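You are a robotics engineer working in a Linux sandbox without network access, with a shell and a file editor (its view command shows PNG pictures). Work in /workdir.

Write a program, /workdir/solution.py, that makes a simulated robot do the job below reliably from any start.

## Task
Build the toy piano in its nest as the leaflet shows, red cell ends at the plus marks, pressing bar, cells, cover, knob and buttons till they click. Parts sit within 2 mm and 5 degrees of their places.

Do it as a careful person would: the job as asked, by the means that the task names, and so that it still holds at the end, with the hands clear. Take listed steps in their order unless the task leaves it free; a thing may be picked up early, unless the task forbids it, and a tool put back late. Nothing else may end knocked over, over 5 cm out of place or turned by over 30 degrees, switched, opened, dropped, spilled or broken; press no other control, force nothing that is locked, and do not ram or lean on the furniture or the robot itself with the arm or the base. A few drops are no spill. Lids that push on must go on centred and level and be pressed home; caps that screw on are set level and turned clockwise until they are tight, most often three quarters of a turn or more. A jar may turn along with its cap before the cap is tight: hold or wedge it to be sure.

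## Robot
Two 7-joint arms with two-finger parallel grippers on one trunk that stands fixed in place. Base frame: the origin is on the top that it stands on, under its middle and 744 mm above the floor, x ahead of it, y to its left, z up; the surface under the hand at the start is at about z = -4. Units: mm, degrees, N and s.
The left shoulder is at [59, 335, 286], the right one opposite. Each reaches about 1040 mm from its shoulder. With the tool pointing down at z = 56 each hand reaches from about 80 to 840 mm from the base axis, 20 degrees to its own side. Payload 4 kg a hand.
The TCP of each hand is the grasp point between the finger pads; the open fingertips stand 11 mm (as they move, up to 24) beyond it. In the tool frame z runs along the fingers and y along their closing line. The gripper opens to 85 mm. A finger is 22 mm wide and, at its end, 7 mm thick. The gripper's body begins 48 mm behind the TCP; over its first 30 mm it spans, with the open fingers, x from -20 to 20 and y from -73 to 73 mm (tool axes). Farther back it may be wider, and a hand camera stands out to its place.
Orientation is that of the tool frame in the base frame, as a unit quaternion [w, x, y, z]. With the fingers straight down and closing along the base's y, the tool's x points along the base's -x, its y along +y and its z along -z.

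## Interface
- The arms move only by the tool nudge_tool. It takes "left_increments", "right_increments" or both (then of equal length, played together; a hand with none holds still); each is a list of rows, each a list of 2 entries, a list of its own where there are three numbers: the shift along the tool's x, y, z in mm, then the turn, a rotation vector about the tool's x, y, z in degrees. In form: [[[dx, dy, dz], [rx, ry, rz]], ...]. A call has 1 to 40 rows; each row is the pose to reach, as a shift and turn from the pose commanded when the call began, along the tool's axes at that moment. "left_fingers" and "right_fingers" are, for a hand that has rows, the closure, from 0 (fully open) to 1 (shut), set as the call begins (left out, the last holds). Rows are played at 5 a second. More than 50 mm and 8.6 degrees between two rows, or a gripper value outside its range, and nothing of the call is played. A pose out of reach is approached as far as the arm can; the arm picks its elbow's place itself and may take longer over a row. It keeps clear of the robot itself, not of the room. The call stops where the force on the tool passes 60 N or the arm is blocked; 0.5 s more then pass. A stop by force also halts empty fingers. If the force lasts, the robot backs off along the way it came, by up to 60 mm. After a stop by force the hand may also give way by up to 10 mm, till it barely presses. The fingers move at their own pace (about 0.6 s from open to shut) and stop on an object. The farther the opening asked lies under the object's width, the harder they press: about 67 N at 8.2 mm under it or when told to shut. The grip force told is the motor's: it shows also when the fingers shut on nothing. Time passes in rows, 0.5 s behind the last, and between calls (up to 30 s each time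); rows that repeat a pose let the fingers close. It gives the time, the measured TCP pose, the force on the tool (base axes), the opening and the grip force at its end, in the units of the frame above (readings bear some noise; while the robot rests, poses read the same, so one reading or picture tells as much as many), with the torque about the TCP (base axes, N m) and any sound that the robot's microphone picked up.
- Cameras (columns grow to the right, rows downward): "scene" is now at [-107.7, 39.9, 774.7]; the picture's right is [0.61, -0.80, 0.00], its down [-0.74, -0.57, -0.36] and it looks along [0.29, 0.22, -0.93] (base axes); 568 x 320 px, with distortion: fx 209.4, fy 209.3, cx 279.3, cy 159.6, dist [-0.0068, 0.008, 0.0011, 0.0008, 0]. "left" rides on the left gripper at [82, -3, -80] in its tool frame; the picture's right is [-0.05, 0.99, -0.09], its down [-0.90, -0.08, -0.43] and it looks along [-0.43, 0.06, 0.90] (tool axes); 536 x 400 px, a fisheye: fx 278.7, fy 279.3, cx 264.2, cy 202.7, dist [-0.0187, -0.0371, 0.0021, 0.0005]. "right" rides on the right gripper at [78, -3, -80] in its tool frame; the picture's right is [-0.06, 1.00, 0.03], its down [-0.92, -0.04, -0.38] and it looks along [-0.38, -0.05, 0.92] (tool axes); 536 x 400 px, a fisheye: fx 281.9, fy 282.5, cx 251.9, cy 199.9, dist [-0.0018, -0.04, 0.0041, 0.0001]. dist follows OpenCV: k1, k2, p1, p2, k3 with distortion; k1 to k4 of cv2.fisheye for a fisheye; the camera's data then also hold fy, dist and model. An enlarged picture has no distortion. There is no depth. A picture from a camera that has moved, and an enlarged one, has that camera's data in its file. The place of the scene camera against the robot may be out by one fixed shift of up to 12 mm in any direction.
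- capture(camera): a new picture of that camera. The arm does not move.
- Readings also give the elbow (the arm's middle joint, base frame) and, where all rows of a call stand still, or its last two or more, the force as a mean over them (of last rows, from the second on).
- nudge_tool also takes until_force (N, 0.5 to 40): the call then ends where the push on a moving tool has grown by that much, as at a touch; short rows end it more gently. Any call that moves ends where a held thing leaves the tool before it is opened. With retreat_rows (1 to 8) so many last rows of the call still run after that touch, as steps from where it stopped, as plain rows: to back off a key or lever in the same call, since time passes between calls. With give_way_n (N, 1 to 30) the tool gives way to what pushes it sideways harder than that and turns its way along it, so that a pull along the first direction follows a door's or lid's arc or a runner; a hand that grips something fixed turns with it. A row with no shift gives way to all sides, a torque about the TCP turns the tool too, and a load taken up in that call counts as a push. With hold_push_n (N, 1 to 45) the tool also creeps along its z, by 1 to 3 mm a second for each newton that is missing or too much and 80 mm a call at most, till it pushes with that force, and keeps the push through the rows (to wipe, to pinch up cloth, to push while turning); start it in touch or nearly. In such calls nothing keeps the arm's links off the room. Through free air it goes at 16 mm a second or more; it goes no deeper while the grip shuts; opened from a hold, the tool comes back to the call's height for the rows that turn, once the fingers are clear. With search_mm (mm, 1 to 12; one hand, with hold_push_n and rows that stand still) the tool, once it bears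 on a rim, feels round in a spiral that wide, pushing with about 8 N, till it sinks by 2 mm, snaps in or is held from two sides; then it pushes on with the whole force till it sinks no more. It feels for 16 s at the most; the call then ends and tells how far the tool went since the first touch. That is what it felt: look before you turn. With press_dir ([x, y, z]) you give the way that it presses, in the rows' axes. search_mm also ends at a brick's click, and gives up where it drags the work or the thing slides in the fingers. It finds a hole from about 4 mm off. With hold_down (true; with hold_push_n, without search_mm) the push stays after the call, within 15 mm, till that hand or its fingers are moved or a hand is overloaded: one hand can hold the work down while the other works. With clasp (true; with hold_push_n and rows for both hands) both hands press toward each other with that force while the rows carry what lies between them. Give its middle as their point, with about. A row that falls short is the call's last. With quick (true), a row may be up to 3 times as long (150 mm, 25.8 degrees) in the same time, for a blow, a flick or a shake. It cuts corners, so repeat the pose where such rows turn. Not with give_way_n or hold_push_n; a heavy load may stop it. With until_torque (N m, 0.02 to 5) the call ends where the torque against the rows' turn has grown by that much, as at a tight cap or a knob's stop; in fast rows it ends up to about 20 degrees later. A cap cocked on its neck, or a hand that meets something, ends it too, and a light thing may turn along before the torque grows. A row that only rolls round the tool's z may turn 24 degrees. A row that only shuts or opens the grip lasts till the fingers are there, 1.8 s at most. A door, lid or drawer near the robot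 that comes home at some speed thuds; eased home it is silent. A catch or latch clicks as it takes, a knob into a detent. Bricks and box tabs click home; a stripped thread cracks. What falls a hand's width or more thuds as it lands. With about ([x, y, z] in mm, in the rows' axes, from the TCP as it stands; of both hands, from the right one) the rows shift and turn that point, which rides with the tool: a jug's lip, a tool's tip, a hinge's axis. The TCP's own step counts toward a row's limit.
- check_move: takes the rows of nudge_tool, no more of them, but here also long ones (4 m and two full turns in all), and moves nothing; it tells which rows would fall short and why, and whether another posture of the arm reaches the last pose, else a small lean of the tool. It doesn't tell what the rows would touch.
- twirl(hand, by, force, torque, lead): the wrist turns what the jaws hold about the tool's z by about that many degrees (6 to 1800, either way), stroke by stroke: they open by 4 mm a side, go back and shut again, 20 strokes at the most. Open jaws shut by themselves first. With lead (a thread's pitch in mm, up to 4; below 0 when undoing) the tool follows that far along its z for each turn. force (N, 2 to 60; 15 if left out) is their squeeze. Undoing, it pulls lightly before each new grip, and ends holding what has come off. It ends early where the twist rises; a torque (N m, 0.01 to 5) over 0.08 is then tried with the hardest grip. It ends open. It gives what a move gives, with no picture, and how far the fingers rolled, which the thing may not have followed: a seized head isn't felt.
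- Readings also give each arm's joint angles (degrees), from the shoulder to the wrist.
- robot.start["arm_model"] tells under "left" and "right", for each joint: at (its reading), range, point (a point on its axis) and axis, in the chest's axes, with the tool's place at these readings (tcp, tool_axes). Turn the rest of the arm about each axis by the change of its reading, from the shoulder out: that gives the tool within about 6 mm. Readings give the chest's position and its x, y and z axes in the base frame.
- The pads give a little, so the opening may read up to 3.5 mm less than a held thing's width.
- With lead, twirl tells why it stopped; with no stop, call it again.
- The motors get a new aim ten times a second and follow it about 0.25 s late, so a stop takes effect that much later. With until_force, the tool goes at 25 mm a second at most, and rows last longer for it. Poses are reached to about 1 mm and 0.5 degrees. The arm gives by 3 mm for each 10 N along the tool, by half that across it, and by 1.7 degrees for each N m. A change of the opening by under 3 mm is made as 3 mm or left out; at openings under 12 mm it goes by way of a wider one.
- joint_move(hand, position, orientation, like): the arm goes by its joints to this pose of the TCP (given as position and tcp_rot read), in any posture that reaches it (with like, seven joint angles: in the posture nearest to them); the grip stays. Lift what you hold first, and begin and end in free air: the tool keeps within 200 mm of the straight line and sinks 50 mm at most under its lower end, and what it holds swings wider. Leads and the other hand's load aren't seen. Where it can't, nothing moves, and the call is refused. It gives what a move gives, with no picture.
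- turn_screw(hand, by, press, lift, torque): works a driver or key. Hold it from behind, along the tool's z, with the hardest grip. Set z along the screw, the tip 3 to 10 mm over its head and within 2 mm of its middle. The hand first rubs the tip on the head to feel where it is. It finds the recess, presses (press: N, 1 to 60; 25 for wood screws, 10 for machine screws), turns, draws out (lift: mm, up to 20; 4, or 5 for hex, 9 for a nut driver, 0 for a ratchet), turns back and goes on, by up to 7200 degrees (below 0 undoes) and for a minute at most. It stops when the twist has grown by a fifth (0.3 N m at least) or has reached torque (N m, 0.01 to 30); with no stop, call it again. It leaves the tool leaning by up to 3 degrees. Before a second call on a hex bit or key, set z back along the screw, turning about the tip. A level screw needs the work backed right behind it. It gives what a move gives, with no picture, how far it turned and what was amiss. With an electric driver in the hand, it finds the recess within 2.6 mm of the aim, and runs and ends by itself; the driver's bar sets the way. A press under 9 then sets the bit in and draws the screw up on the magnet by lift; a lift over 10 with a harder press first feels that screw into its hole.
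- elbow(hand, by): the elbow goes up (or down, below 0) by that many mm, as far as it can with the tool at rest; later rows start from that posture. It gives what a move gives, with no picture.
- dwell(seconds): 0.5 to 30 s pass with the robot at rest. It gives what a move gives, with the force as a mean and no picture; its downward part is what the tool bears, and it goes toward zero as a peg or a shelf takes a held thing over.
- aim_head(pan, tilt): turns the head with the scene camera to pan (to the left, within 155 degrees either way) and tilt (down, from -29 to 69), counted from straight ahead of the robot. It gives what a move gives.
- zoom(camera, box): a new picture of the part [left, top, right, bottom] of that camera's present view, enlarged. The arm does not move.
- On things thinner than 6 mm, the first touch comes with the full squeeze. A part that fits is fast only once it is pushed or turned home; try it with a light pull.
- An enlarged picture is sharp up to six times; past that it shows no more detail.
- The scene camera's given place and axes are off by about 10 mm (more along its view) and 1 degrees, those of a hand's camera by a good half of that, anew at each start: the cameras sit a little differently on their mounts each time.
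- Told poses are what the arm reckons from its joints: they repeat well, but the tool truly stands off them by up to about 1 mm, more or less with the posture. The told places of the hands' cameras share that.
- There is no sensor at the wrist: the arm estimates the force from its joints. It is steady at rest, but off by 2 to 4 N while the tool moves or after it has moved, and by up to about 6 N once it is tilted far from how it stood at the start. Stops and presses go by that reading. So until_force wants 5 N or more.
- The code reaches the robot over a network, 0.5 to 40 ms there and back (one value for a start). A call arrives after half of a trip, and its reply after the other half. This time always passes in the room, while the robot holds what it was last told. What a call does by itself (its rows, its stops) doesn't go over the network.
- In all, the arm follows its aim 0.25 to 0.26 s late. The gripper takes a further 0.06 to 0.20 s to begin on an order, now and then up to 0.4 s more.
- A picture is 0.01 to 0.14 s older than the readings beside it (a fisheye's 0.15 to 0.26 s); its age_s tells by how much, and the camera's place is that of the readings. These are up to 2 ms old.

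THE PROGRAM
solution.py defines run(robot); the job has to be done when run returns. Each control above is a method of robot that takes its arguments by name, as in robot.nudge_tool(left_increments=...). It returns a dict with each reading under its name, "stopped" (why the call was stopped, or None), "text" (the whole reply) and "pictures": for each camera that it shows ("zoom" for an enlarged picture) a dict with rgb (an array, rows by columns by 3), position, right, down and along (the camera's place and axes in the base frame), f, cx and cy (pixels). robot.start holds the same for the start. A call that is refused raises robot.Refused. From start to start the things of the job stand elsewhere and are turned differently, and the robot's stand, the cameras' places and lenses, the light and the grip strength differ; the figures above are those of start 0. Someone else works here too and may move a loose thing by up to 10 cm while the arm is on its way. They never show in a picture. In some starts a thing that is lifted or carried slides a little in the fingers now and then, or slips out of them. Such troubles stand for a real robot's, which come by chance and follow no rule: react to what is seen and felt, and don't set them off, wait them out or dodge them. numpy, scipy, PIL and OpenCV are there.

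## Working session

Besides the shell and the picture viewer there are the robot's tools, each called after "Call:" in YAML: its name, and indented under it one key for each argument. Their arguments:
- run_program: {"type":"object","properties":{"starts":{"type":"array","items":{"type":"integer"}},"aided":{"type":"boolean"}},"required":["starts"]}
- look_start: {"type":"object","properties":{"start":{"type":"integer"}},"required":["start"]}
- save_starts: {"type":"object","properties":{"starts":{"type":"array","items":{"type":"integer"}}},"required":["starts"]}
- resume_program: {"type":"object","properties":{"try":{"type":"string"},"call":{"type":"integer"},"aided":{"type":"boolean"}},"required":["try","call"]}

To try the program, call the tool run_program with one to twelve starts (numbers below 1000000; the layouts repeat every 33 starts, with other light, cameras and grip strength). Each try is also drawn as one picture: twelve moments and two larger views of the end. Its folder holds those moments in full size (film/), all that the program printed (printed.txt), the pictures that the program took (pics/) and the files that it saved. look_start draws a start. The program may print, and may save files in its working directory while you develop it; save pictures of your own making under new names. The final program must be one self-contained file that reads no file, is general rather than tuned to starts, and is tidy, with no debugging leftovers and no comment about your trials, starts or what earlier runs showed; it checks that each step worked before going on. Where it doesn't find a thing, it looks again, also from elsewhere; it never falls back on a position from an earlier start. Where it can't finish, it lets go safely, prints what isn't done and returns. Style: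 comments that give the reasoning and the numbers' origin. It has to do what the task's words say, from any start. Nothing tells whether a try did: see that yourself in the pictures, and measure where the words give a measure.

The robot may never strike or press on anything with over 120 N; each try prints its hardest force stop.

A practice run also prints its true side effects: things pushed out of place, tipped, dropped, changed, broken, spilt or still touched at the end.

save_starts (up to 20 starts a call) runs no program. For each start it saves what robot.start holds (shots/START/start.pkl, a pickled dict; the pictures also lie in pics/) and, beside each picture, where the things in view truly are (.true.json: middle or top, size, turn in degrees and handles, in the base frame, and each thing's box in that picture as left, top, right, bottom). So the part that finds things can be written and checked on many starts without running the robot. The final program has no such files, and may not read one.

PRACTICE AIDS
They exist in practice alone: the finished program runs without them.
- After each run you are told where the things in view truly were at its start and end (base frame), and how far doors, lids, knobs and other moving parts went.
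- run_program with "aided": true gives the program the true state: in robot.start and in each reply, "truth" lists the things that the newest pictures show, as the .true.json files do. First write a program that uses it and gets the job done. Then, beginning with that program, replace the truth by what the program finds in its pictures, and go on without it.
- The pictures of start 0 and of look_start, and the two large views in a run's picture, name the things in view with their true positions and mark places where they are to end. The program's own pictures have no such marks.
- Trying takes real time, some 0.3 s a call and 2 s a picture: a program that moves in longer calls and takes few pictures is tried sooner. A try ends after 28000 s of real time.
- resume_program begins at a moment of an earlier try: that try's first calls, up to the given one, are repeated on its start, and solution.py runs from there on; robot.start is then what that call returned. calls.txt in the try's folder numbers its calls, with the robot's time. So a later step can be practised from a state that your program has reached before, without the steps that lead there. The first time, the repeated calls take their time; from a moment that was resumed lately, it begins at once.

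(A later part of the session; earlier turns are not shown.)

View /workdir/v/m0.png

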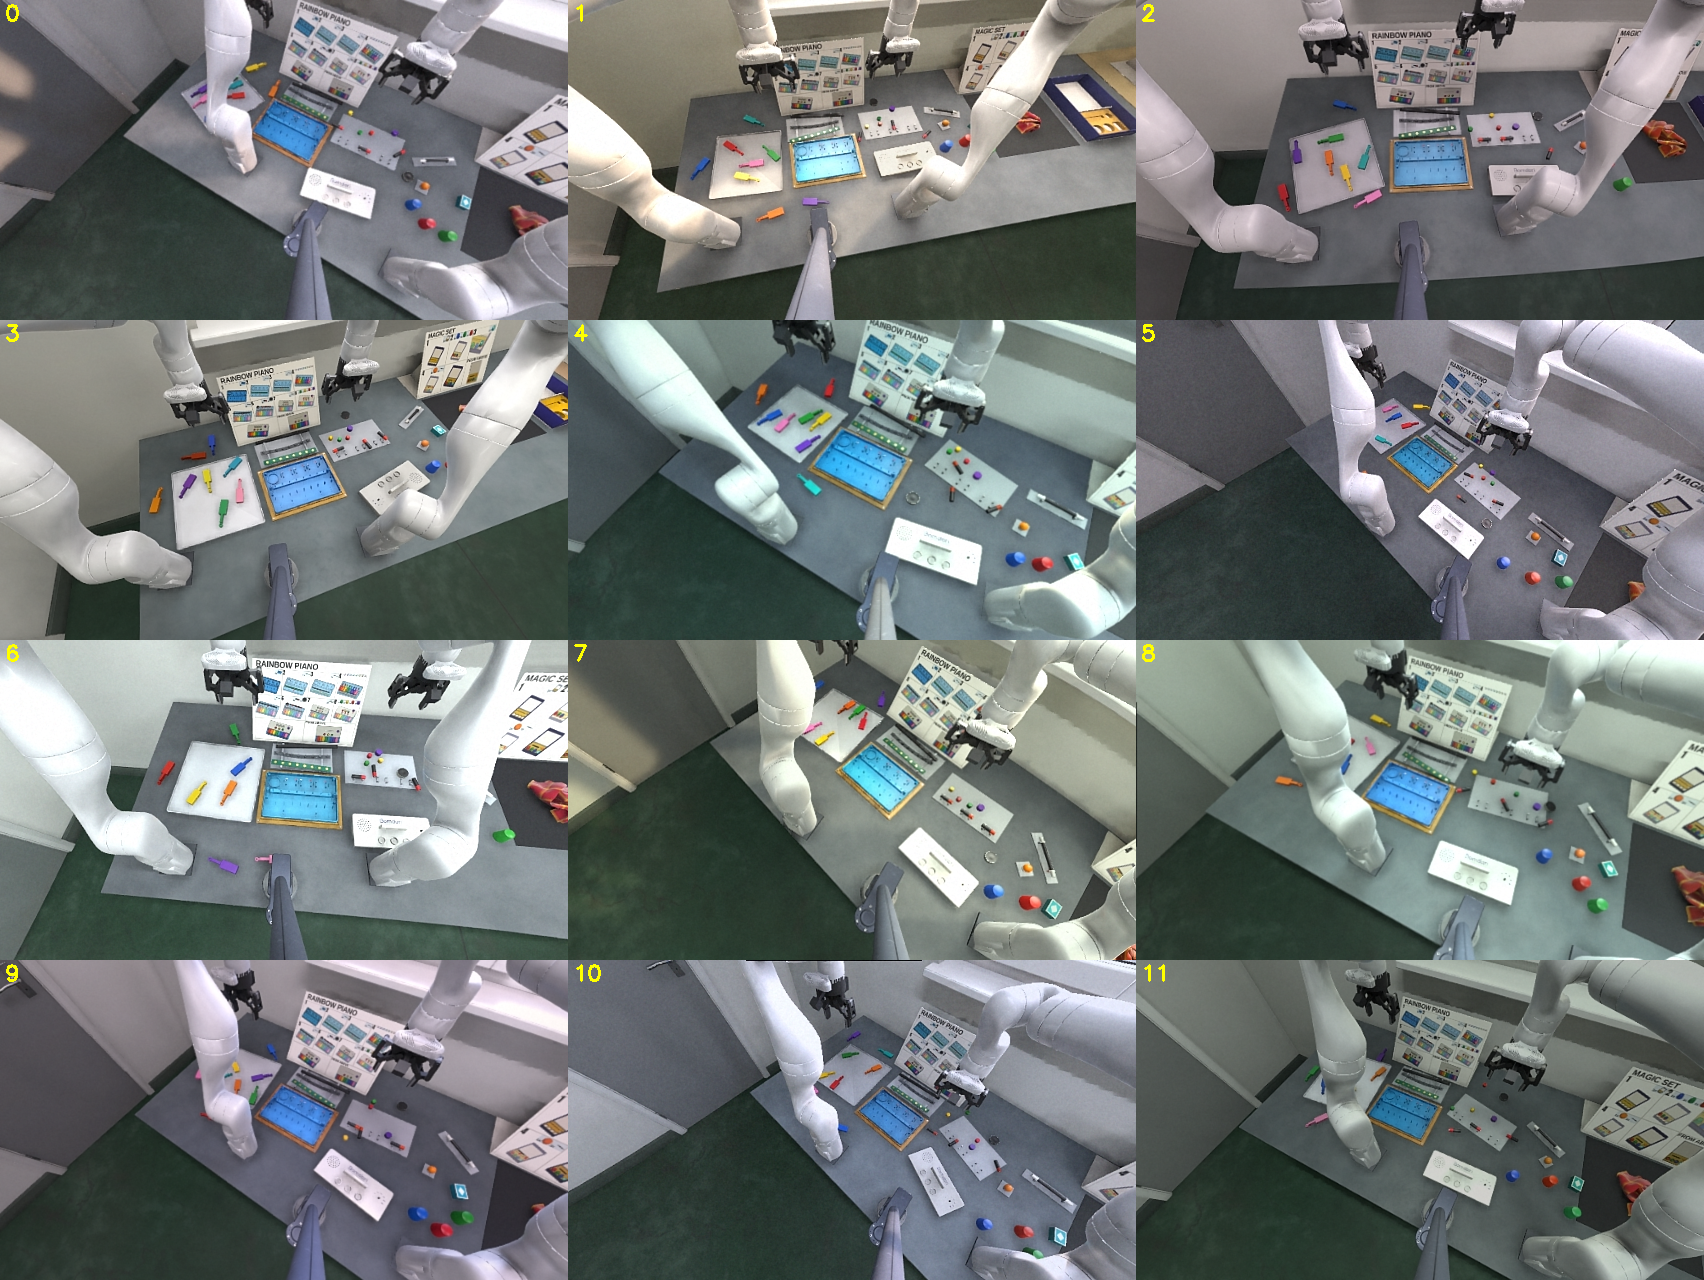

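View /workdir/v/m1.png

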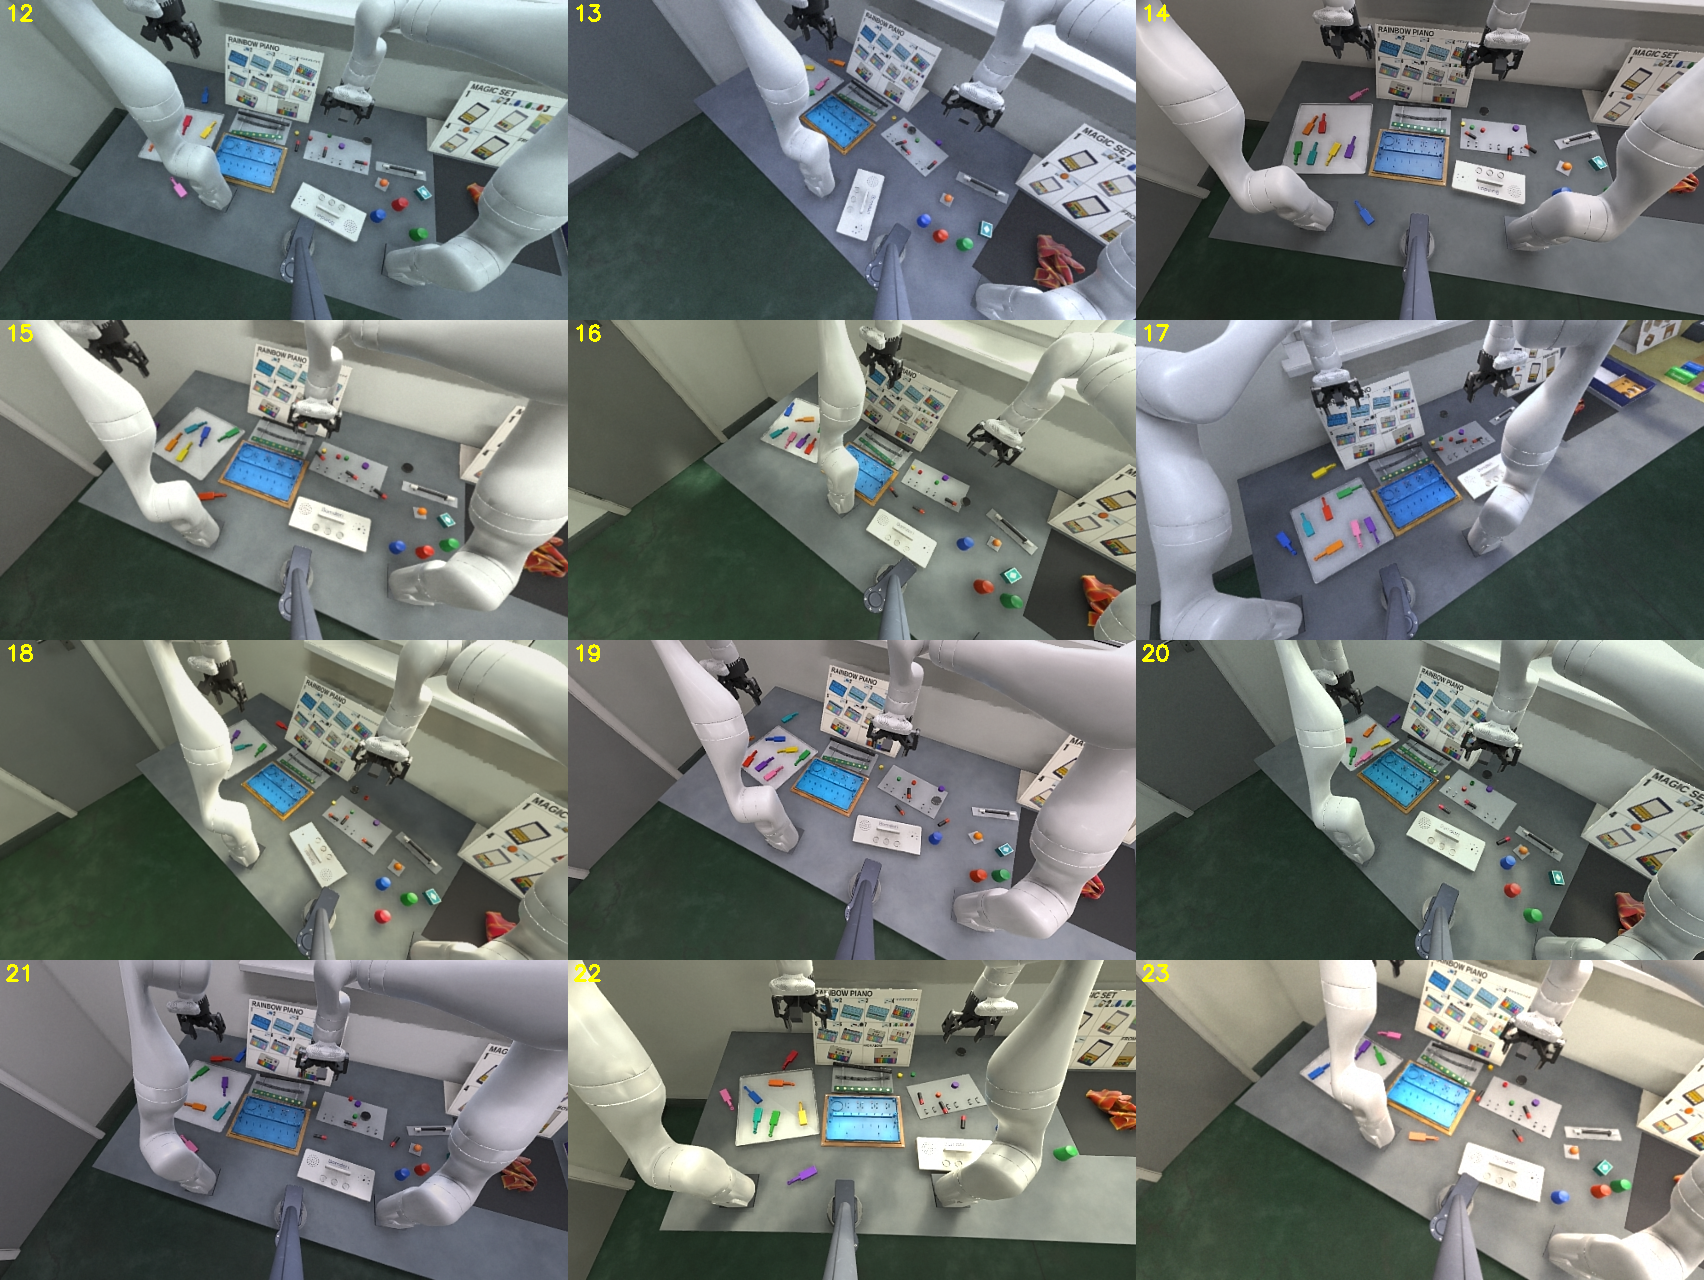

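View /workdir/v/m2.png

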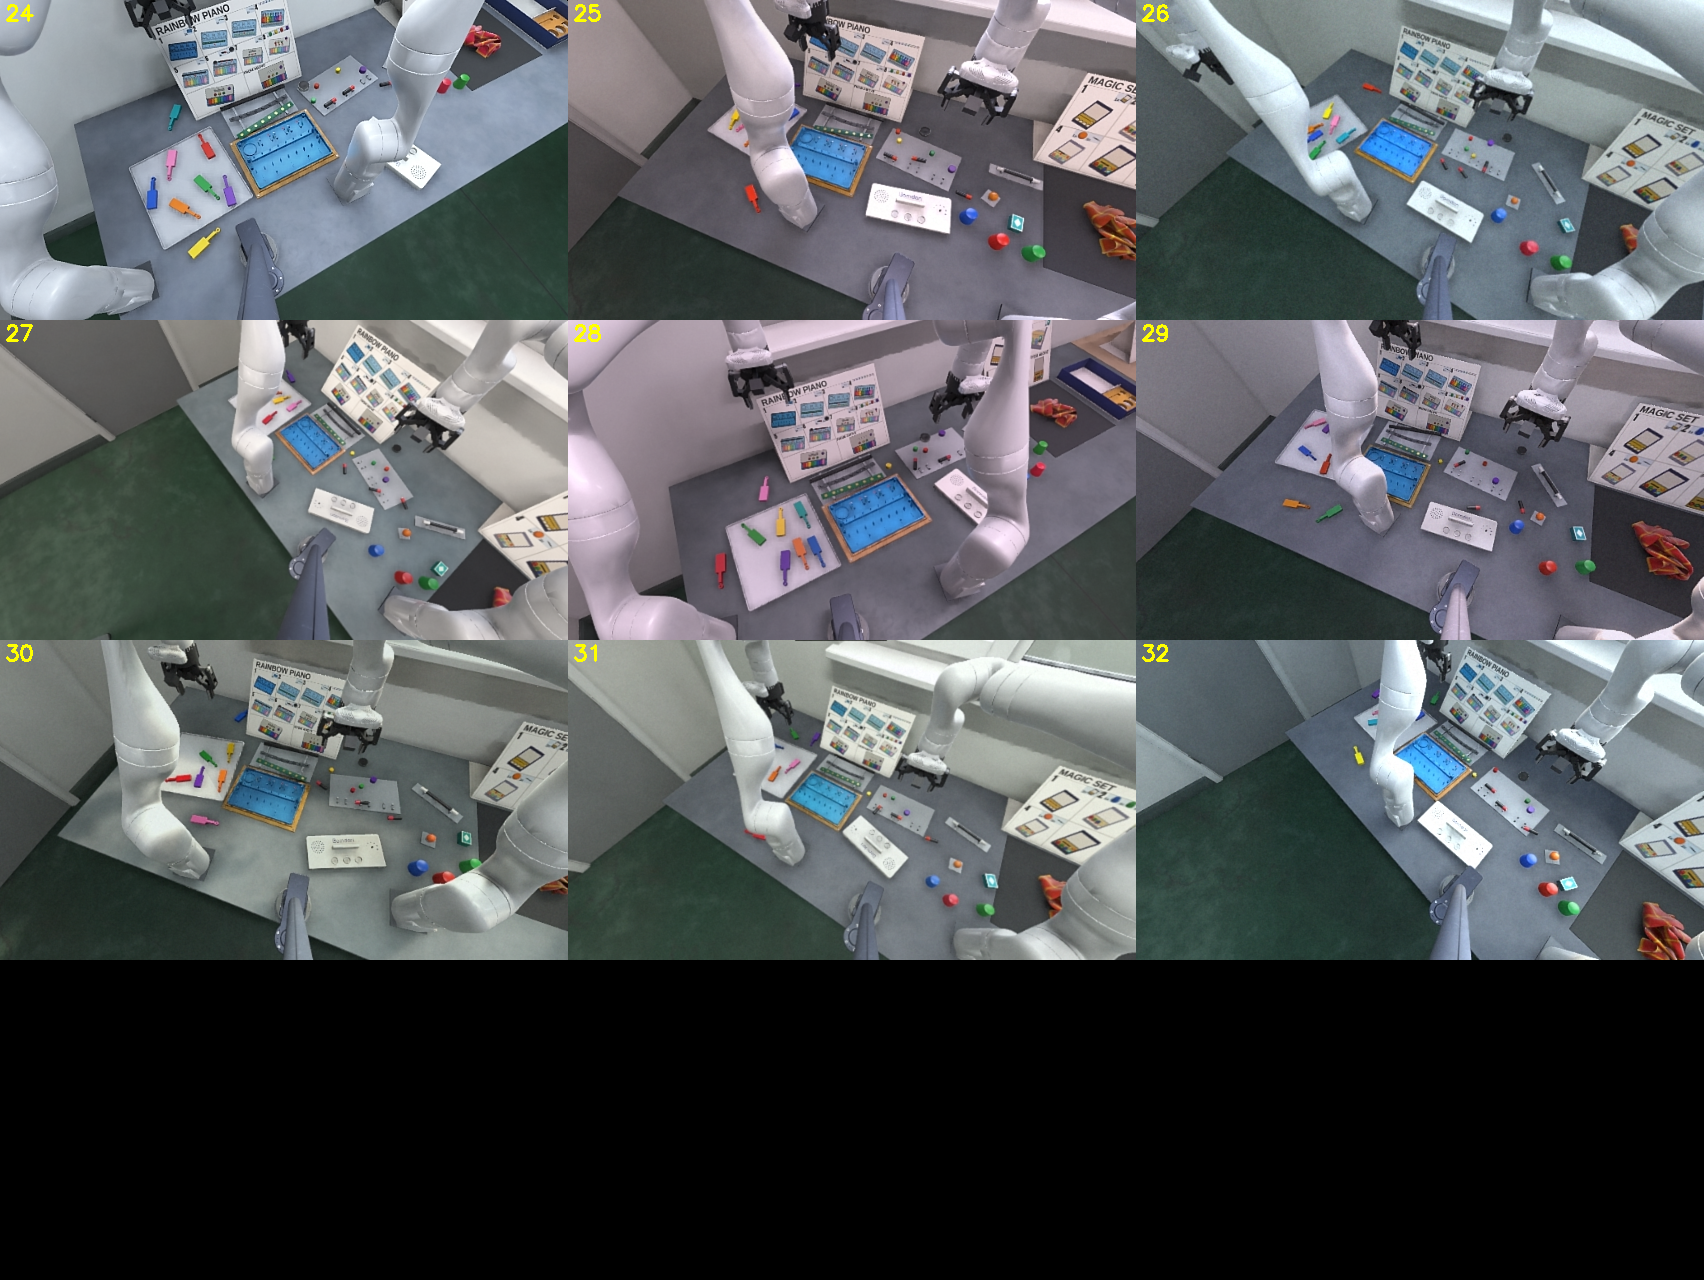

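```bash
cd /workdir && cat > dev/tr.py <<'E'
import json,collections
for s in range(33):
    T={}
    for c in ['scene','left','right']:
        for t in json.load(open(f'shots/{s}/pics/000_{c}.true.json'))['things']:
            T[(t['name'],tuple(t['centre']))]=t
    if s in (1,2):
        for t in T.values(): print(s,{k:v for k,v in t.items() if k!='box'})
    globals().setdefault('A',collections.defaultdict(list))
    for t in T.values(): A[t['name']].append((s,t))
import numpy as np
for n,l in A.items():
    S=np.array([t['size'] for s,t in l]);C=np.array([t.get('centre',t.get('top')) for s,t in l])
    print(n,len(l),S.min(0),S.max(0),C.min(0),C.max(0),sorted(set(t.get('tilt') for s,t in l)))
E
python3 dev/tr.py
```

```text
1 {'name': 'contact board', 'centre': [422.0, -24.0, 12.0], 'size': [226.0, 22.0, 2.0], 'yaw': 100.0, 'tilt': 0, 'foot_top_z': [11.0, 12.0]}
1 {'name': 'dome strip', 'centre': [473.0, -27.0, 13.0], 'size': [220.0, 16.0, 9.0], 'yaw': -89.0, 'tilt': 0, 'foot_top_z': [3.0, 24.0]}
1 {'name': 'red piano key', 'centre': [406.0, 323.0, 8.0], 'size': [26.0, 101.0, 14.0], 'yaw': 139.0, 'tilt': 0, 'foot_top_z': [1.0, 15.0]}
1 {'name': 'orange piano key', 'centre': [101.0, 180.0, 4.0], 'size': [26.0, 101.0, 14.0], 'yaw': 12.0, 'tilt': 0, 'foot_top_z': [-3.0, 11.0]}
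1 {'name': 'yellow piano key', 'centre': [263.0, 263.0, 8.0], 'size': [26.0, 101.0, 14.0], 'yaw': 158.0, 'tilt': 0, 'foot_top_z': [1.0, 15.0]}
1 {'name': 'green piano key', 'centre': [364.0, 172.0, 8.0], 'size': [26.0, 101.0, 14.0], 'yaw': -51.0, 'tilt': 0, 'foot_top_z': [1.0, 15.0]}
1 {'name': 'teal piano key', 'centre': [541.0, 241.0, 4.0], 'size': [26.0, 101.0, 14.0], 'yaw': 147.0, 'tilt': 0, 'foot_top_z': [-3.0, 11.0]}
1 {'name': 'blue piano key', 'centre': [333.0, 457.0, 4.0], 'size': [26.0, 101.0, 14.0], 'yaw': 56.0, 'tilt': 0, 'foot_top_z': [-3.0, 11.0]}
1 {'name': 'purple piano key', 'centre': [126.0, 7.0, 4.0], 'size': [26.0, 101.0, 14.0], 'yaw': 170.0, 'tilt': 0, 'foot_top_z': [-3.0, 11.0]}
1 {'name': 'pink piano key', 'centre': [320.0, 250.0, 8.0], 'size': [26.0, 101.0, 14.0], 'yaw': 1.0, 'tilt': 0, 'foot_top_z': [1.0, 15.0]}
1 {'name': 'large speaker', 'centre': [573.0, -325.0, 3.0], 'size': [40.0, 39.0, 13.0], 'yaw': 49.0, 'tilt': 0, 'foot_top_z': [-3.0, 10.0]}
1 {'name': 'key bar', 'centre': [521.0, -46.0, 15.0], 'size': [244.0, 14.0, 8.0], 'yaw': 85.0, 'tilt': 0, 'foot_top_z': [11.0, 19.0]}
1 {'name': 'dry cell', 'centre': [386.0, -217.0, 4.0], 'size': [50.0, 14.0, 14.0], 'yaw': 158.0, 'tilt': 90, 'foot_top_z': [-3.0, 11.0]}
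1 {'name': 'dry cell', 'centre': [423.0, -379.0, 10.0], 'size': [50.0, 14.0, 14.0], 'yaw': 176.0, 'tilt': 0, 'foot_top_z': [3.0, 17.0]}
1 {'name': 'dry cell', 'centre': [357.0, -517.0, 4.0], 'size': [50.0, 14.0, 14.0], 'yaw': 125.0, 'tilt': 0, 'foot_top_z': [-3.0, 11.0]}
1 {'name': 'piano cover', 'centre': [248.0, -384.0, 20.0], 'size': [256.0, 112.0, 47.0], 'yaw': -86.0, 'tilt': 0, 'foot_top_z': [-3.0, 44.0]}
2 {'name': 'contact board', 'centre': [419.0, -106.0, 10.0], 'size': [221.0, 22.0, 2.0], 'yaw': -86.0, 'tilt': 0, 'foot_top_z': [9.0, 11.0]}
2 {'name': 'dome strip', 'centre': [473.0, -110.0, 11.0], 'size': [215.0, 16.0, 9.0], 'yaw': -94.0, 'tilt': 0, 'foot_top_z': [2.0, 21.0]}
2 {'name': 'red piano key', 'centre': [222.0, 404.0, 3.0], 'size': [25.0, 99.0, 14.0], 'yaw': 110.0, 'tilt': 0, 'foot_top_z': [-4.0, 10.0]}
2 {'name': 'orange piano key', 'centre': [333.0, 257.0, 6.0], 'size': [25.0, 99.0, 14.0], 'yaw': 100.0, 'tilt': 0, 'foot_top_z': [0.0, 13.0]}
2 {'name': 'yellow piano key', 'centre': [268.0, 195.0, 6.0], 'size': [25.0, 99.0, 14.0], 'yaw': 106.0, 'tilt': 0, 'foot_top_z': [0.0, 13.0]}
2 {'name': 'green piano key', 'centre': [431.0, 260.0, 6.0], 'size': [25.0, 99.0, 14.0], 'yaw': 8.0, 'tilt': 0, 'foot_top_z': [0.0, 13.0]}
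2 {'name': 'teal piano key', 'centre': [344.0, 131.0, 6.0], 'size': [25.0, 99.0, 14.0], 'yaw': -109.0, 'tilt': 0, 'foot_top_z': [0.0, 13.0]}
2 {'name': 'blue piano key', 'centre': [587.0, 209.0, 3.0], 'size': [25.0, 99.0, 14.0], 'yaw': 154.0, 'tilt': 0, 'foot_top_z': [-4.0, 10.0]}
2 {'name': 'purple piano key', 'centre': [396.0, 380.0, 6.0], 'size': [25.0, 99.0, 14.0], 'yaw': -79.0, 'tilt': 0, 'foot_top_z': [0.0, 13.0]}
2 {'name': 'pink piano key', 'centre': [182.0, 128.0, 3.0], 'size': [25.0, 99.0, 14.0], 'yaw': 23.0, 'tilt': 0, 'foot_top_z': [-4.0, 10.0]}
2 {'name': 'large speaker', 'centre': [445.0, -556.0, 2.0], 'size': [39.0, 38.0, 12.0], 'yaw': 63.0, 'tilt': 0, 'foot_top_z': [-4.0, 8.0]}
2 {'name': 'key bar', 'centre': [512.0, -128.0, 13.0], 'size': [239.0, 14.0, 8.0], 'yaw': 79.0, 'tilt': 0, 'foot_top_z': [9.0, 17.0]}
2 {'name': 'dry cell', 'centre': [358.0, -311.0, 12.0], 'size': [49.0, 14.0, 14.0], 'yaw': 87.0, 'tilt': 12, 'foot_top_z': [4.0, 21.0]}
2 {'name': 'dry cell', 'centre': [353.0, -397.0, 12.0], 'size': [49.0, 14.0, 14.0], 'yaw': 87.0, 'tilt': 12, 'foot_top_z': [4.0, 21.0]}
2 {'name': 'dry cell', 'centre': [275.0, -543.0, 3.0], 'size': [49.0, 14.0, 14.0], 'yaw': -38.0, 'tilt': 0, 'foot_top_z': [-4.0, 10.0]}
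2 {'name': 'piano cover', 'centre': [182.0, -415.0, 19.0], 'size': [250.0, 110.0, 46.0], 'yaw': -97.0, 'tilt': 0, 'foot_top_z': [-4.0, 42.0]}
contact board 33 [210.  20.   1.] [237.  23.   2.] [ 336. -198.    4.] [536. 446.  14.] [0]
dome strip 33 [205.  15.   8.] [230.  17.   9.] [ 381. -195.    6.] [581. 450.  16.] [0]
red piano key 33 [24. 94. 13.] [ 27. 106.  15.] [15. 25. -2.] [742. 868.  10.] [0]
orange piano key 33 [24. 94. 13.] [ 27. 106.  15.] [-61.  91.  -2.] [634. 797.  11.] [0]
yellow piano key 33 [24. 94. 13.] [ 27. 106.  15.] [ 93. 124.  -2.] [721. 828.  11.] [0]
green piano key 33 [24. 94. 13.] [ 27. 106.  15.] [-27.  58.  -2.] [621. 876.  11.] [0]
teal piano key 33 [24. 94. 13.] [ 27. 106.  15.] [55. 71. -2.] [656. 826.  11.] [0]
blue piano key 33 [24. 94. 13.] [ 27. 106.  15.] [86. 44. -2.] [734. 905.  10.] [0]
purple piano key 33 [24. 94. 13.] [ 27. 106.  15.] [54.  7. -2.] [724. 952.  11.] [0]
pink piano key 33 [24. 94. 13.] [ 27. 106.  15.] [39. 32. -1.] [622. 836.  10.] [0]
large speaker 33 [37. 36. 12.] [42. 41. 13.] [ 259. -556.   -3.] [684. 167.  12.] [0, 14]
key bar 33 [227.  13.   7.] [255.  15.   8.] [ 426. -195.    8.] [627. 449.  17.] [0, 4, 5]
dry cell 99 [47. 13. 13.] [53. 15. 15.] [ 252. -671.   -2.] [494. 228.  17.] [0, 1, 3, 5, 11, 12, 13, 14, 15, 20, 25, 29, 41, 59, 68, 90, 114, 118, 146, 150, 154]
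piano cover 33 [238. 104.  44.] [268. 117.  49.] [  84. -524.   13.] [284. 164.  23.] [0]
```

```bash
cd /workdir && cat > dev/lib0.py <<'E'
import numpy as np, cv2, pickle, json
from scipy.spatial.transform import Rotation as Rot

def quat_R(q): return Rot.from_quat([q[1],q[2],q[3],q[0]]).as_matrix()
def Rz(a): return Rot.from_euler('z',a,degrees=True).as_matrix()
def Ry(a): return Rot.from_euler('y',a,degrees=True).as_matrix()
def Rx(a): return Rot.from_euler('x',a,degrees=True).as_matrix()
DOWN=np.diag([-1.,1,-1])
class Bot:
    def __init__(s,robot):
        s.r=robot; s.last=robot.start; s.n=0
    def pose(s,h): return np.array(s.last[h+'_position'],float),quat_R(s.last[h+'_tcp_rot'])
    def go(s,h,p,R,fing=None,step=45,**kw):
        p0,R0=s.pose(h)
        d=R0.T@(np.array(p,float)-p0); rv=Rot.from_matrix(R0.T@R).as_rotvec(degrees=True)
        n=int(max(1,np.ceil(np.linalg.norm(d)/step),np.ceil(np.linalg.norm(rv)/8)))
        rows=[[list(d*(i+1)/n),list(rv*(i+1)/n)] for i in range(n)]
        a={h+'_increments':rows}
        if fing is not None: a[h+'_fingers']=fing
        s.last=s.r.nudge_tool(**a,**kw)
        print(h,'->',np.round(p,1),s.last[h+'_position'],s.last['stopped'],s.last['time'])
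        return s.last
    def save(s,name,rep):
        pickle.dump(rep,open(name+'.pkl','wb'))
E
cat dev/lib0.py > solution.py; cat >> solution.py <<'E'
def run(robot):
    b=Bot(robot)
    print(robot.start.get('truth'))
    print([a for a in dir(robot) if not a.startswith('_')])
    r=b.go('right',[400,-450,300],DOWN)
    print(r['text'], r.keys(), r['pictures'].keys())
    r=robot.zoom(camera='scene',box=[220,20,350,115]); print(r['text']); print({k:(v if k!='rgb' else v.shape) for k,v in r['pictures']['zoom'].items()})
    b.go('left',[380,-110,260],Ry(-35)@DOWN)
    r=robot.capture(camera='left'); print(r['text'], r.keys())
    r=robot.zoom(camera='left',box=[120,40,420,340]); print({k:(v if k!='rgb' else v.shape) for k,v in r['pictures']['zoom'].items()})
    b.go('left',[250,-100,130],Ry(25)@DOWN)
    r=robot.capture(camera='left')
    r=robot.zoom(camera='left',box=[60,50,470,350]); print({k:(v if k!='rgb' else v.shape) for k,v in r['pictures']['zoom'].items()})
    print(r['truth'])
E
```

```text
(no output)
```

Call:
run_program:
  starts: [2]
  aided: true

```text
start 2: the program ran to its end; ended at 7 s after 8 calls; force stops 0; side effects: none; picture: runs/004_start2/film.png
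truly, at the start (base frame, mm): contact board middle [419.0, -106.0, 10.0], turned -86.0 degrees; dome strip middle [473.0, -110.0, 11.0], turned -94.0 degrees; red piano key middle [222.0, 404.0, 3.0], turned 110.0 degrees; orange piano key middle [333.0, 257.0, 6.0], turned 100.0 degrees; yellow piano key middle [268.0, 195.0, 6.0], turned 106.0 degrees; green piano key middle [431.0, 260.0, 6.0], turned 8.0 degrees; teal piano key middle [344.0, 131.0, 6.0], turned -109.0 degrees; blue piano key middle [587.0, 209.0, 3.0], turned 154.0 degrees; purple piano key middle [396.0, 380.0, 6.0], turned -79.0 degrees; pink piano key middle [182.0, 128.0, 3.0], turned 23.0 degrees; large speaker middle [445.0, -556.0, 2.0], turned 63.0 degrees; key bar middle [512.0, -128.0, 13.0], turned 79.0 degrees; dry cell middle [358.0, -311.0, 12.0], turned 87.0 degrees; dry cell middle [353.0, -397.0, 12.0], turned 87.0 degrees; dry cell middle [275.0, -543.0, 3.0], turned -38.0 degrees; piano cover middle [182.0, -415.0, 19.0], turned -97.0 degrees
truly, at the end (base frame, mm): contact board middle [419.0, -106.0, 10.0], turned -86.0 degrees; dome strip middle [473.0, -110.0, 11.0], turned -94.0 degrees; red piano key middle [222.0, 404.0, 3.0], turned 110.0 degrees; orange piano key middle [333.0, 257.0, 6.0], turned 100.0 degrees; yellow piano key middle [268.0, 195.0, 6.0], turned 106.0 degrees; green piano key middle [431.0, 260.0, 6.0], turned 8.0 degrees; teal piano key middle [344.0, 131.0, 6.0], turned -109.0 degrees; blue piano key middle [587.0, 209.0, 3.0], turned 154.0 degrees; purple piano key middle [396.0, 380.0, 6.0], turned -79.0 degrees; pink piano key middle [182.0, 128.0, 3.0], turned 23.0 degrees; large speaker middle [445.0, -556.0, 2.0], turned 63.0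 degrees; key bar middle [512.0, -128.0, 13.0], turned 79.0 degrees; dry cell middle [358.0, -311.0, 12.0], turned 87.0 degrees; dry cell middle [353.0, -397.0, 12.0], turned 87.0 degrees; dry cell middle [275.0, -543.0, 3.0], turned -38.0 degrees; piano cover middle [182.0, -415.0, 19.0], turned -97.0 degrees
 130] [251.2, -99.0, 130.1] None 6.5
{'position': array([213.8, -93.6, 227.6]), 'right': array([-0.0495,  0.997 , -0.0591]), 'down': array([0.9986, 0.0505, 0.0164]), 'along': array([ 0.0194, -0.0582, -0.9981]), 'f': 224.5, 'cx': 256.9, 'cy': 271.5, 'age_s': 0.21, 'rgb': (536, 536, 3)}
[{'name': 'contact board', 'centre': [419.0, -106.0, 10.0], 'size': [221.0, 22.0, 2.0], 'yaw': -86.0, 'tilt': 0, 'foot_top_z': [9.0, 11.0]}, {'name': 'dome strip', 'centre': [473.0, -110.0, 11.0], 'size': [215.0, 16.0, 9.0], 'yaw': -94.0, 'tilt': 0, 'foot_top_z': [2.0, 21.0]}, {'name': 'red piano key', 'centre': [222.0, 404.0, 3.0], 'size': [25.0, 99.0, 14.0], 'yaw': 110.0, 'tilt': 0, 'foot_top_z': [-4.0, 10.0]}, {'name': 'orange piano key', 'centre': [333.0, 257.0, 6.0], 'size': [25.0, 99.0, 14.0], 'yaw': 100.0, 'tilt': 0, 'foot_top_z': [0.0, 13.0]}, {'name': 'yellow piano key', 'centre': [268.0, 195.0, 6.0], 'size': [25.0, 99.0, 14.0], 'yaw': 106.0, 'tilt': 0, 'foot_top_z': [0.0, 13.0]}, {'name': 'green piano key', 'centre': [431.0, 260.0, 6.0], 'size': [25.0, 99.0, 14.0], 'yaw': 8.0, 'tilt': 0, 'foot_top_z': [0.0, 13.0]}, {'name': 'teal piano key', 'centre': [344.0, 131.0, 6.0], 'size': [25.0, 99.0, 14.0], 'yaw': -109.0, 'tilt': 0, 'foot_top_z': [0.0, 13.0]}, {'name': 'blue piano key', 'centre': [587.0, 209.0, 3.0], 'size': [25.0, 99.0, 14.0], 'yaw': 154.0, 'tilt': 0, 'foot_top_z': [-4.0, 10.0]}, {'name': 'purple piano key', 'centre': [396.0, 380.0, 6.0], 'size': [25.0, 99.0, 14.0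], 'yaw': -79.0, 'tilt': 0, 'foot_top_z': [0.0, 13.0]}, {'name': 'pink piano key', 'centre': [182.0, 128.0, 3.0], 'size': [25.0, 99.0, 14.0], 'yaw': 23.0, 'tilt': 0, 'foot_top_z': [-4.0, 10.0]}, {'name': 'large speaker', 'centre': [445.0, -556.0, 2.0], 'size': [39.0, 38.0, 12.0], 'yaw': 63.0, 'tilt': 0, 'foot_top_z': [-4.0, 8.0]}, {'name': 'key bar', 'centre': [512.0, -128.0, 13.0], 'size': [239.0, 14.0, 8.0], 'yaw': 79.0, 'tilt': 0, 'foot_top_z': [9.0, 17.0]}, {'name': 'dry cell', 'centre': [358.0, -311.0, 12.0], 'size': [49.0, 14.0, 14.0], 'yaw': 87.0, 'tilt': 12, 'foot_top_z': [4.0, 21.0]}, {'name': 'dry cell', 'centre': [353.0, -397.0, 12.0], 'size': [49.0, 14.0, 14.0], 'yaw': 87.0, 'tilt': 12, 'foot_top_z': [4.0, 21.0]}, {'name': 'dry cell', 'centre': [275.0, -543.0, 3.0], 'size': [49.0, 14.0, 14.0], 'yaw': -38.0, 'tilt': 0, 'foot_top_z': [-4.0, 10.0]}, {'name': 'piano cover', 'centre': [182.0, -415.0, 19.0], 'size': [250.0, 110.0, 46.0], 'yaw': -97.0, 'tilt': 0, 'foot_top_z': [-4.0, 42.0]}]
```

```bash
cd /workdir && ls -R runs/004_start2; cut -c1-600 runs/004_start2/printed.txt | head -90; cat runs/004_start2/calls.txt | cut -c1-200
```

```text
runs/004_start2:
calls.txt
film
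film.png
pics
printed.txt
solution.py

runs/004_start2/film:
00_0s.png
01_0s.png
02_0s.png
03_6s.png
04_6s.png
05_6s.png
06_6s.png
07_6s.png
08_6s.png
09_7s.png
10_7s.png
11_7s.png

runs/004_start2/pics:
000_left.json
000_left.png
000_right.json
000_right.png
000_scene.json
000_scene.png
002_zoom.json
002_zoom.png
004_left.json
004_left.png
005_zoom.json
005_zoom.png
008_left.json
008_left.png
009_zoom.json
009_zoom.png
[{'name': 'contact board', 'centre': [419.0, -106.0, 10.0], 'size': [221.0, 22.0, 2.0], 'yaw': -86.0, 'tilt': 0, 'foot_top_z': [9.0, 11.0]}, {'name': 'dome strip', 'centre': [473.0, -110.0, 11.0], 'size': [215.0, 16.0, 9.0], 'yaw': -94.0, 'tilt': 0, 'foot_top_z': [2.0, 21.0]}, {'name': 'red piano key', 'centre': [222.0, 404.0, 3.0], 'size': [25.0, 99.0, 14.0], 'yaw': 110.0, 'tilt': 0, 'foot_top_z': [-4.0, 10.0]}, {'name': 'orange piano key', 'centre': [333.0, 257.0, 6.0], 'size': [25.0, 99.0, 14.0], 'yaw': 100.0, 'tilt': 0, 'foot_top_z': [0.0, 13.0]}, {'name': 'yellow piano key', 'centre': [26
['Refused', 'start']
right -> [ 400 -450  300] [400.7, -449.8, 300.2] None 2.3
time: 2.3
left_position: [442.2, 125.2, 327.3]
left_tcp_rot: [0.0, 0.0, 1.0, 0.0]
left_ft_force: [0.1, 0.1, 0.0]
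left_torque: [-0.01, -0.01, 0.02]
left_opening: 85.2
left_grip_force: 0.1
left_joint angles: [1.5, 21.4, -39.2, 81.3, 13.5, 82.1, 139.4]
left_elbow: [210.2, 333.1, 679.0]
right_position: [400.7, -449.8, 300.2]
right_tcp_rot: [0.001, 0.001, 1.0, 0.0]
right_ft_force: [-0.9, 0.5, 2.2]
right_torque: [-0.09, -0.1, 0.03]
right_opening: 85.2
right_grip_force: 0.0
right_joint angles: [-75.7, 34.0, -90.3, 97.3, 34.2, 84.0, 161.2]
right_elbow: [105.9, -556.1, 638.1]
right joints allow a turn about the tool's z of: [360.0, -40.0]
chest position: [0.0, 0.1, 285.8]
chest axes: [[1.0, 0.0, 0.0], [0.0, 1.0, 0.0], [0.0, 0.0, 1.0]]
head pan, tilt: [-7.5, 62.3] dict_keys(['stopped', 'text', 'time', 'left_position', 'left_tcp_rot', 'left_ft_force', 'left_torque', 'left_opening', 'left_grip_force', 'left_joint angles', 'left_elbow', 'right_position', 'right_tcp_rot', 'right_ft_force', 'right_torque', 'right_opening', 'right_grip_force', 'right_joint angles', 'right_elbow', "right joints allow a turn about the tool's z of", 'chest position', 'chest axes', 'head pan, tilt', 'truth', 'pictures']) dict_keys([])
3.31 times; it has an f, cx and cy of its own
{'position': array([-84.1, -10.1, 782.8]), 'right': array([-0.1309, -0.9914,  0.    ]), 'down': array([-0.8777,  0.1159, -0.465 ]), 'along': array([ 0.461 , -0.0609, -0.8853]), 'f': 804.6, 'cx': 289.9, 'cy': 453.2, 'age_s': 0.1, 'rgb': (319, 568, 3)}
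left -> [ 380 -110  260] [379.6, -110.1, 260.0] None 4.1
taken dict_keys(['stopped', 'text', 'taken', 'truth', 'pictures'])
{'position': array([ 276.6, -105. ,  276.3]), 'right': array([ 0.0236,  0.9966, -0.0797]), 'down': array([0.4837, 0.0584, 0.8733]), 'along': array([ 0.8749, -0.0591, -0.4807]), 'f': 348.3, 'cx': 244.7, 'cy': 295.8, 'age_s': 0.218, 'rgb': (536, 536, 3)}
left -> [ 250 -100  130] [251.2, -99.0, 130.1] None 6.5
{'position': array([213.8, -93.6, 227.6]), 'right': array([-0.0495,  0.997 , -0.0591]), 'down': array([0.9986, 0.0505, 0.0164]), 'along': array([ 0.0194, -0.0582, -0.9981]), 'f': 224.5, 'cx': 256.9, 'cy': 271.5, 'age_s': 0.21, 'rgb': (536, 536, 3)}
[{'name': 'contact board', 'centre': [419.0, -106.0, 10.0], 'size': [221.0, 22.0, 2.0], 'yaw': -86.0, 'tilt': 0, 'foot_top_z': [9.0, 11.0]}, {'name': 'dome strip', 'centre': [473.0, -110.0, 11.0], 'size': [215.0, 16.0, 9.0], 'yaw': -94.0, 'tilt': 0, 'foot_top_z': [2.0, 21.0]}, {'name': 'red piano key', 'centre': [222.0, 404.0, 3.0], 'size': [25.0, 99.0, 14.0], 'yaw': 110.0, 'tilt': 0, 'foot_top_z': [-4.0, 10.0]}, {'name': 'orange piano key', 'centre': [333.0, 257.0, 6.0], 'size': [25.0, 99.0, 14.0], 'yaw': 100.0, 'tilt': 0, 'foot_top_z': [0.0, 13.0]}, {'name': 'yellow piano key', 'centre': [26
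1 2.3 s nudge_tool
2 2.3 s zoom
3 4.1 s nudge_tool
4 4.2 s capture
5 4.2 s zoom
6 6.5 s nudge_tool
7 6.5 s capture
8 6.5 s zoom
```

View /workdir/runs/004_start2/film.png

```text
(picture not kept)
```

```bash
cd /workdir && cat > dev/show.py <<'E'
import sys,cv2,numpy as np
# usage: show.py out cols scale file[:r] ...
out,cols,sc=sys.argv[1],int(sys.argv[2]),float(sys.argv[3])
ims=[]
for f in sys.argv[4:]:
    r=f.endswith(':r'); f=f[:-2] if r else f
    im=cv2.imread(f)
    if r: im=im[::-1,::-1].copy()
    im=cv2.resize(im,None,fx=sc,fy=sc,interpolation=cv2.INTER_CUBIC if sc>1 else cv2.INTER_AREA)
    cv2.putText(im,f.split('/')[-1][:-4],(3,14),0,0.5,(0,255,255),1)
    ims.append(im)
H=max(i.shape[0] for i in ims);W=max(i.shape[1] for i in ims)
ims=[cv2.copyMakeBorder(i,0,H-i.shape[0],0,W-i.shape[1],0) for i in ims]
while len(ims)%cols: ims.append(ims[0]*0)
cv2.imwrite(out,np.vstack([np.hstack(ims[i:i+cols]) for i in range(0,len(ims),cols)]))
E
P=runs/004_start2/pics; python3 dev/show.py v/a.png 2 1.5 $P/002_zoom.png $P/005_zoom.png:r $P/008_left.png:r $P/009_zoom.png:r
```

```text
(no output)
```

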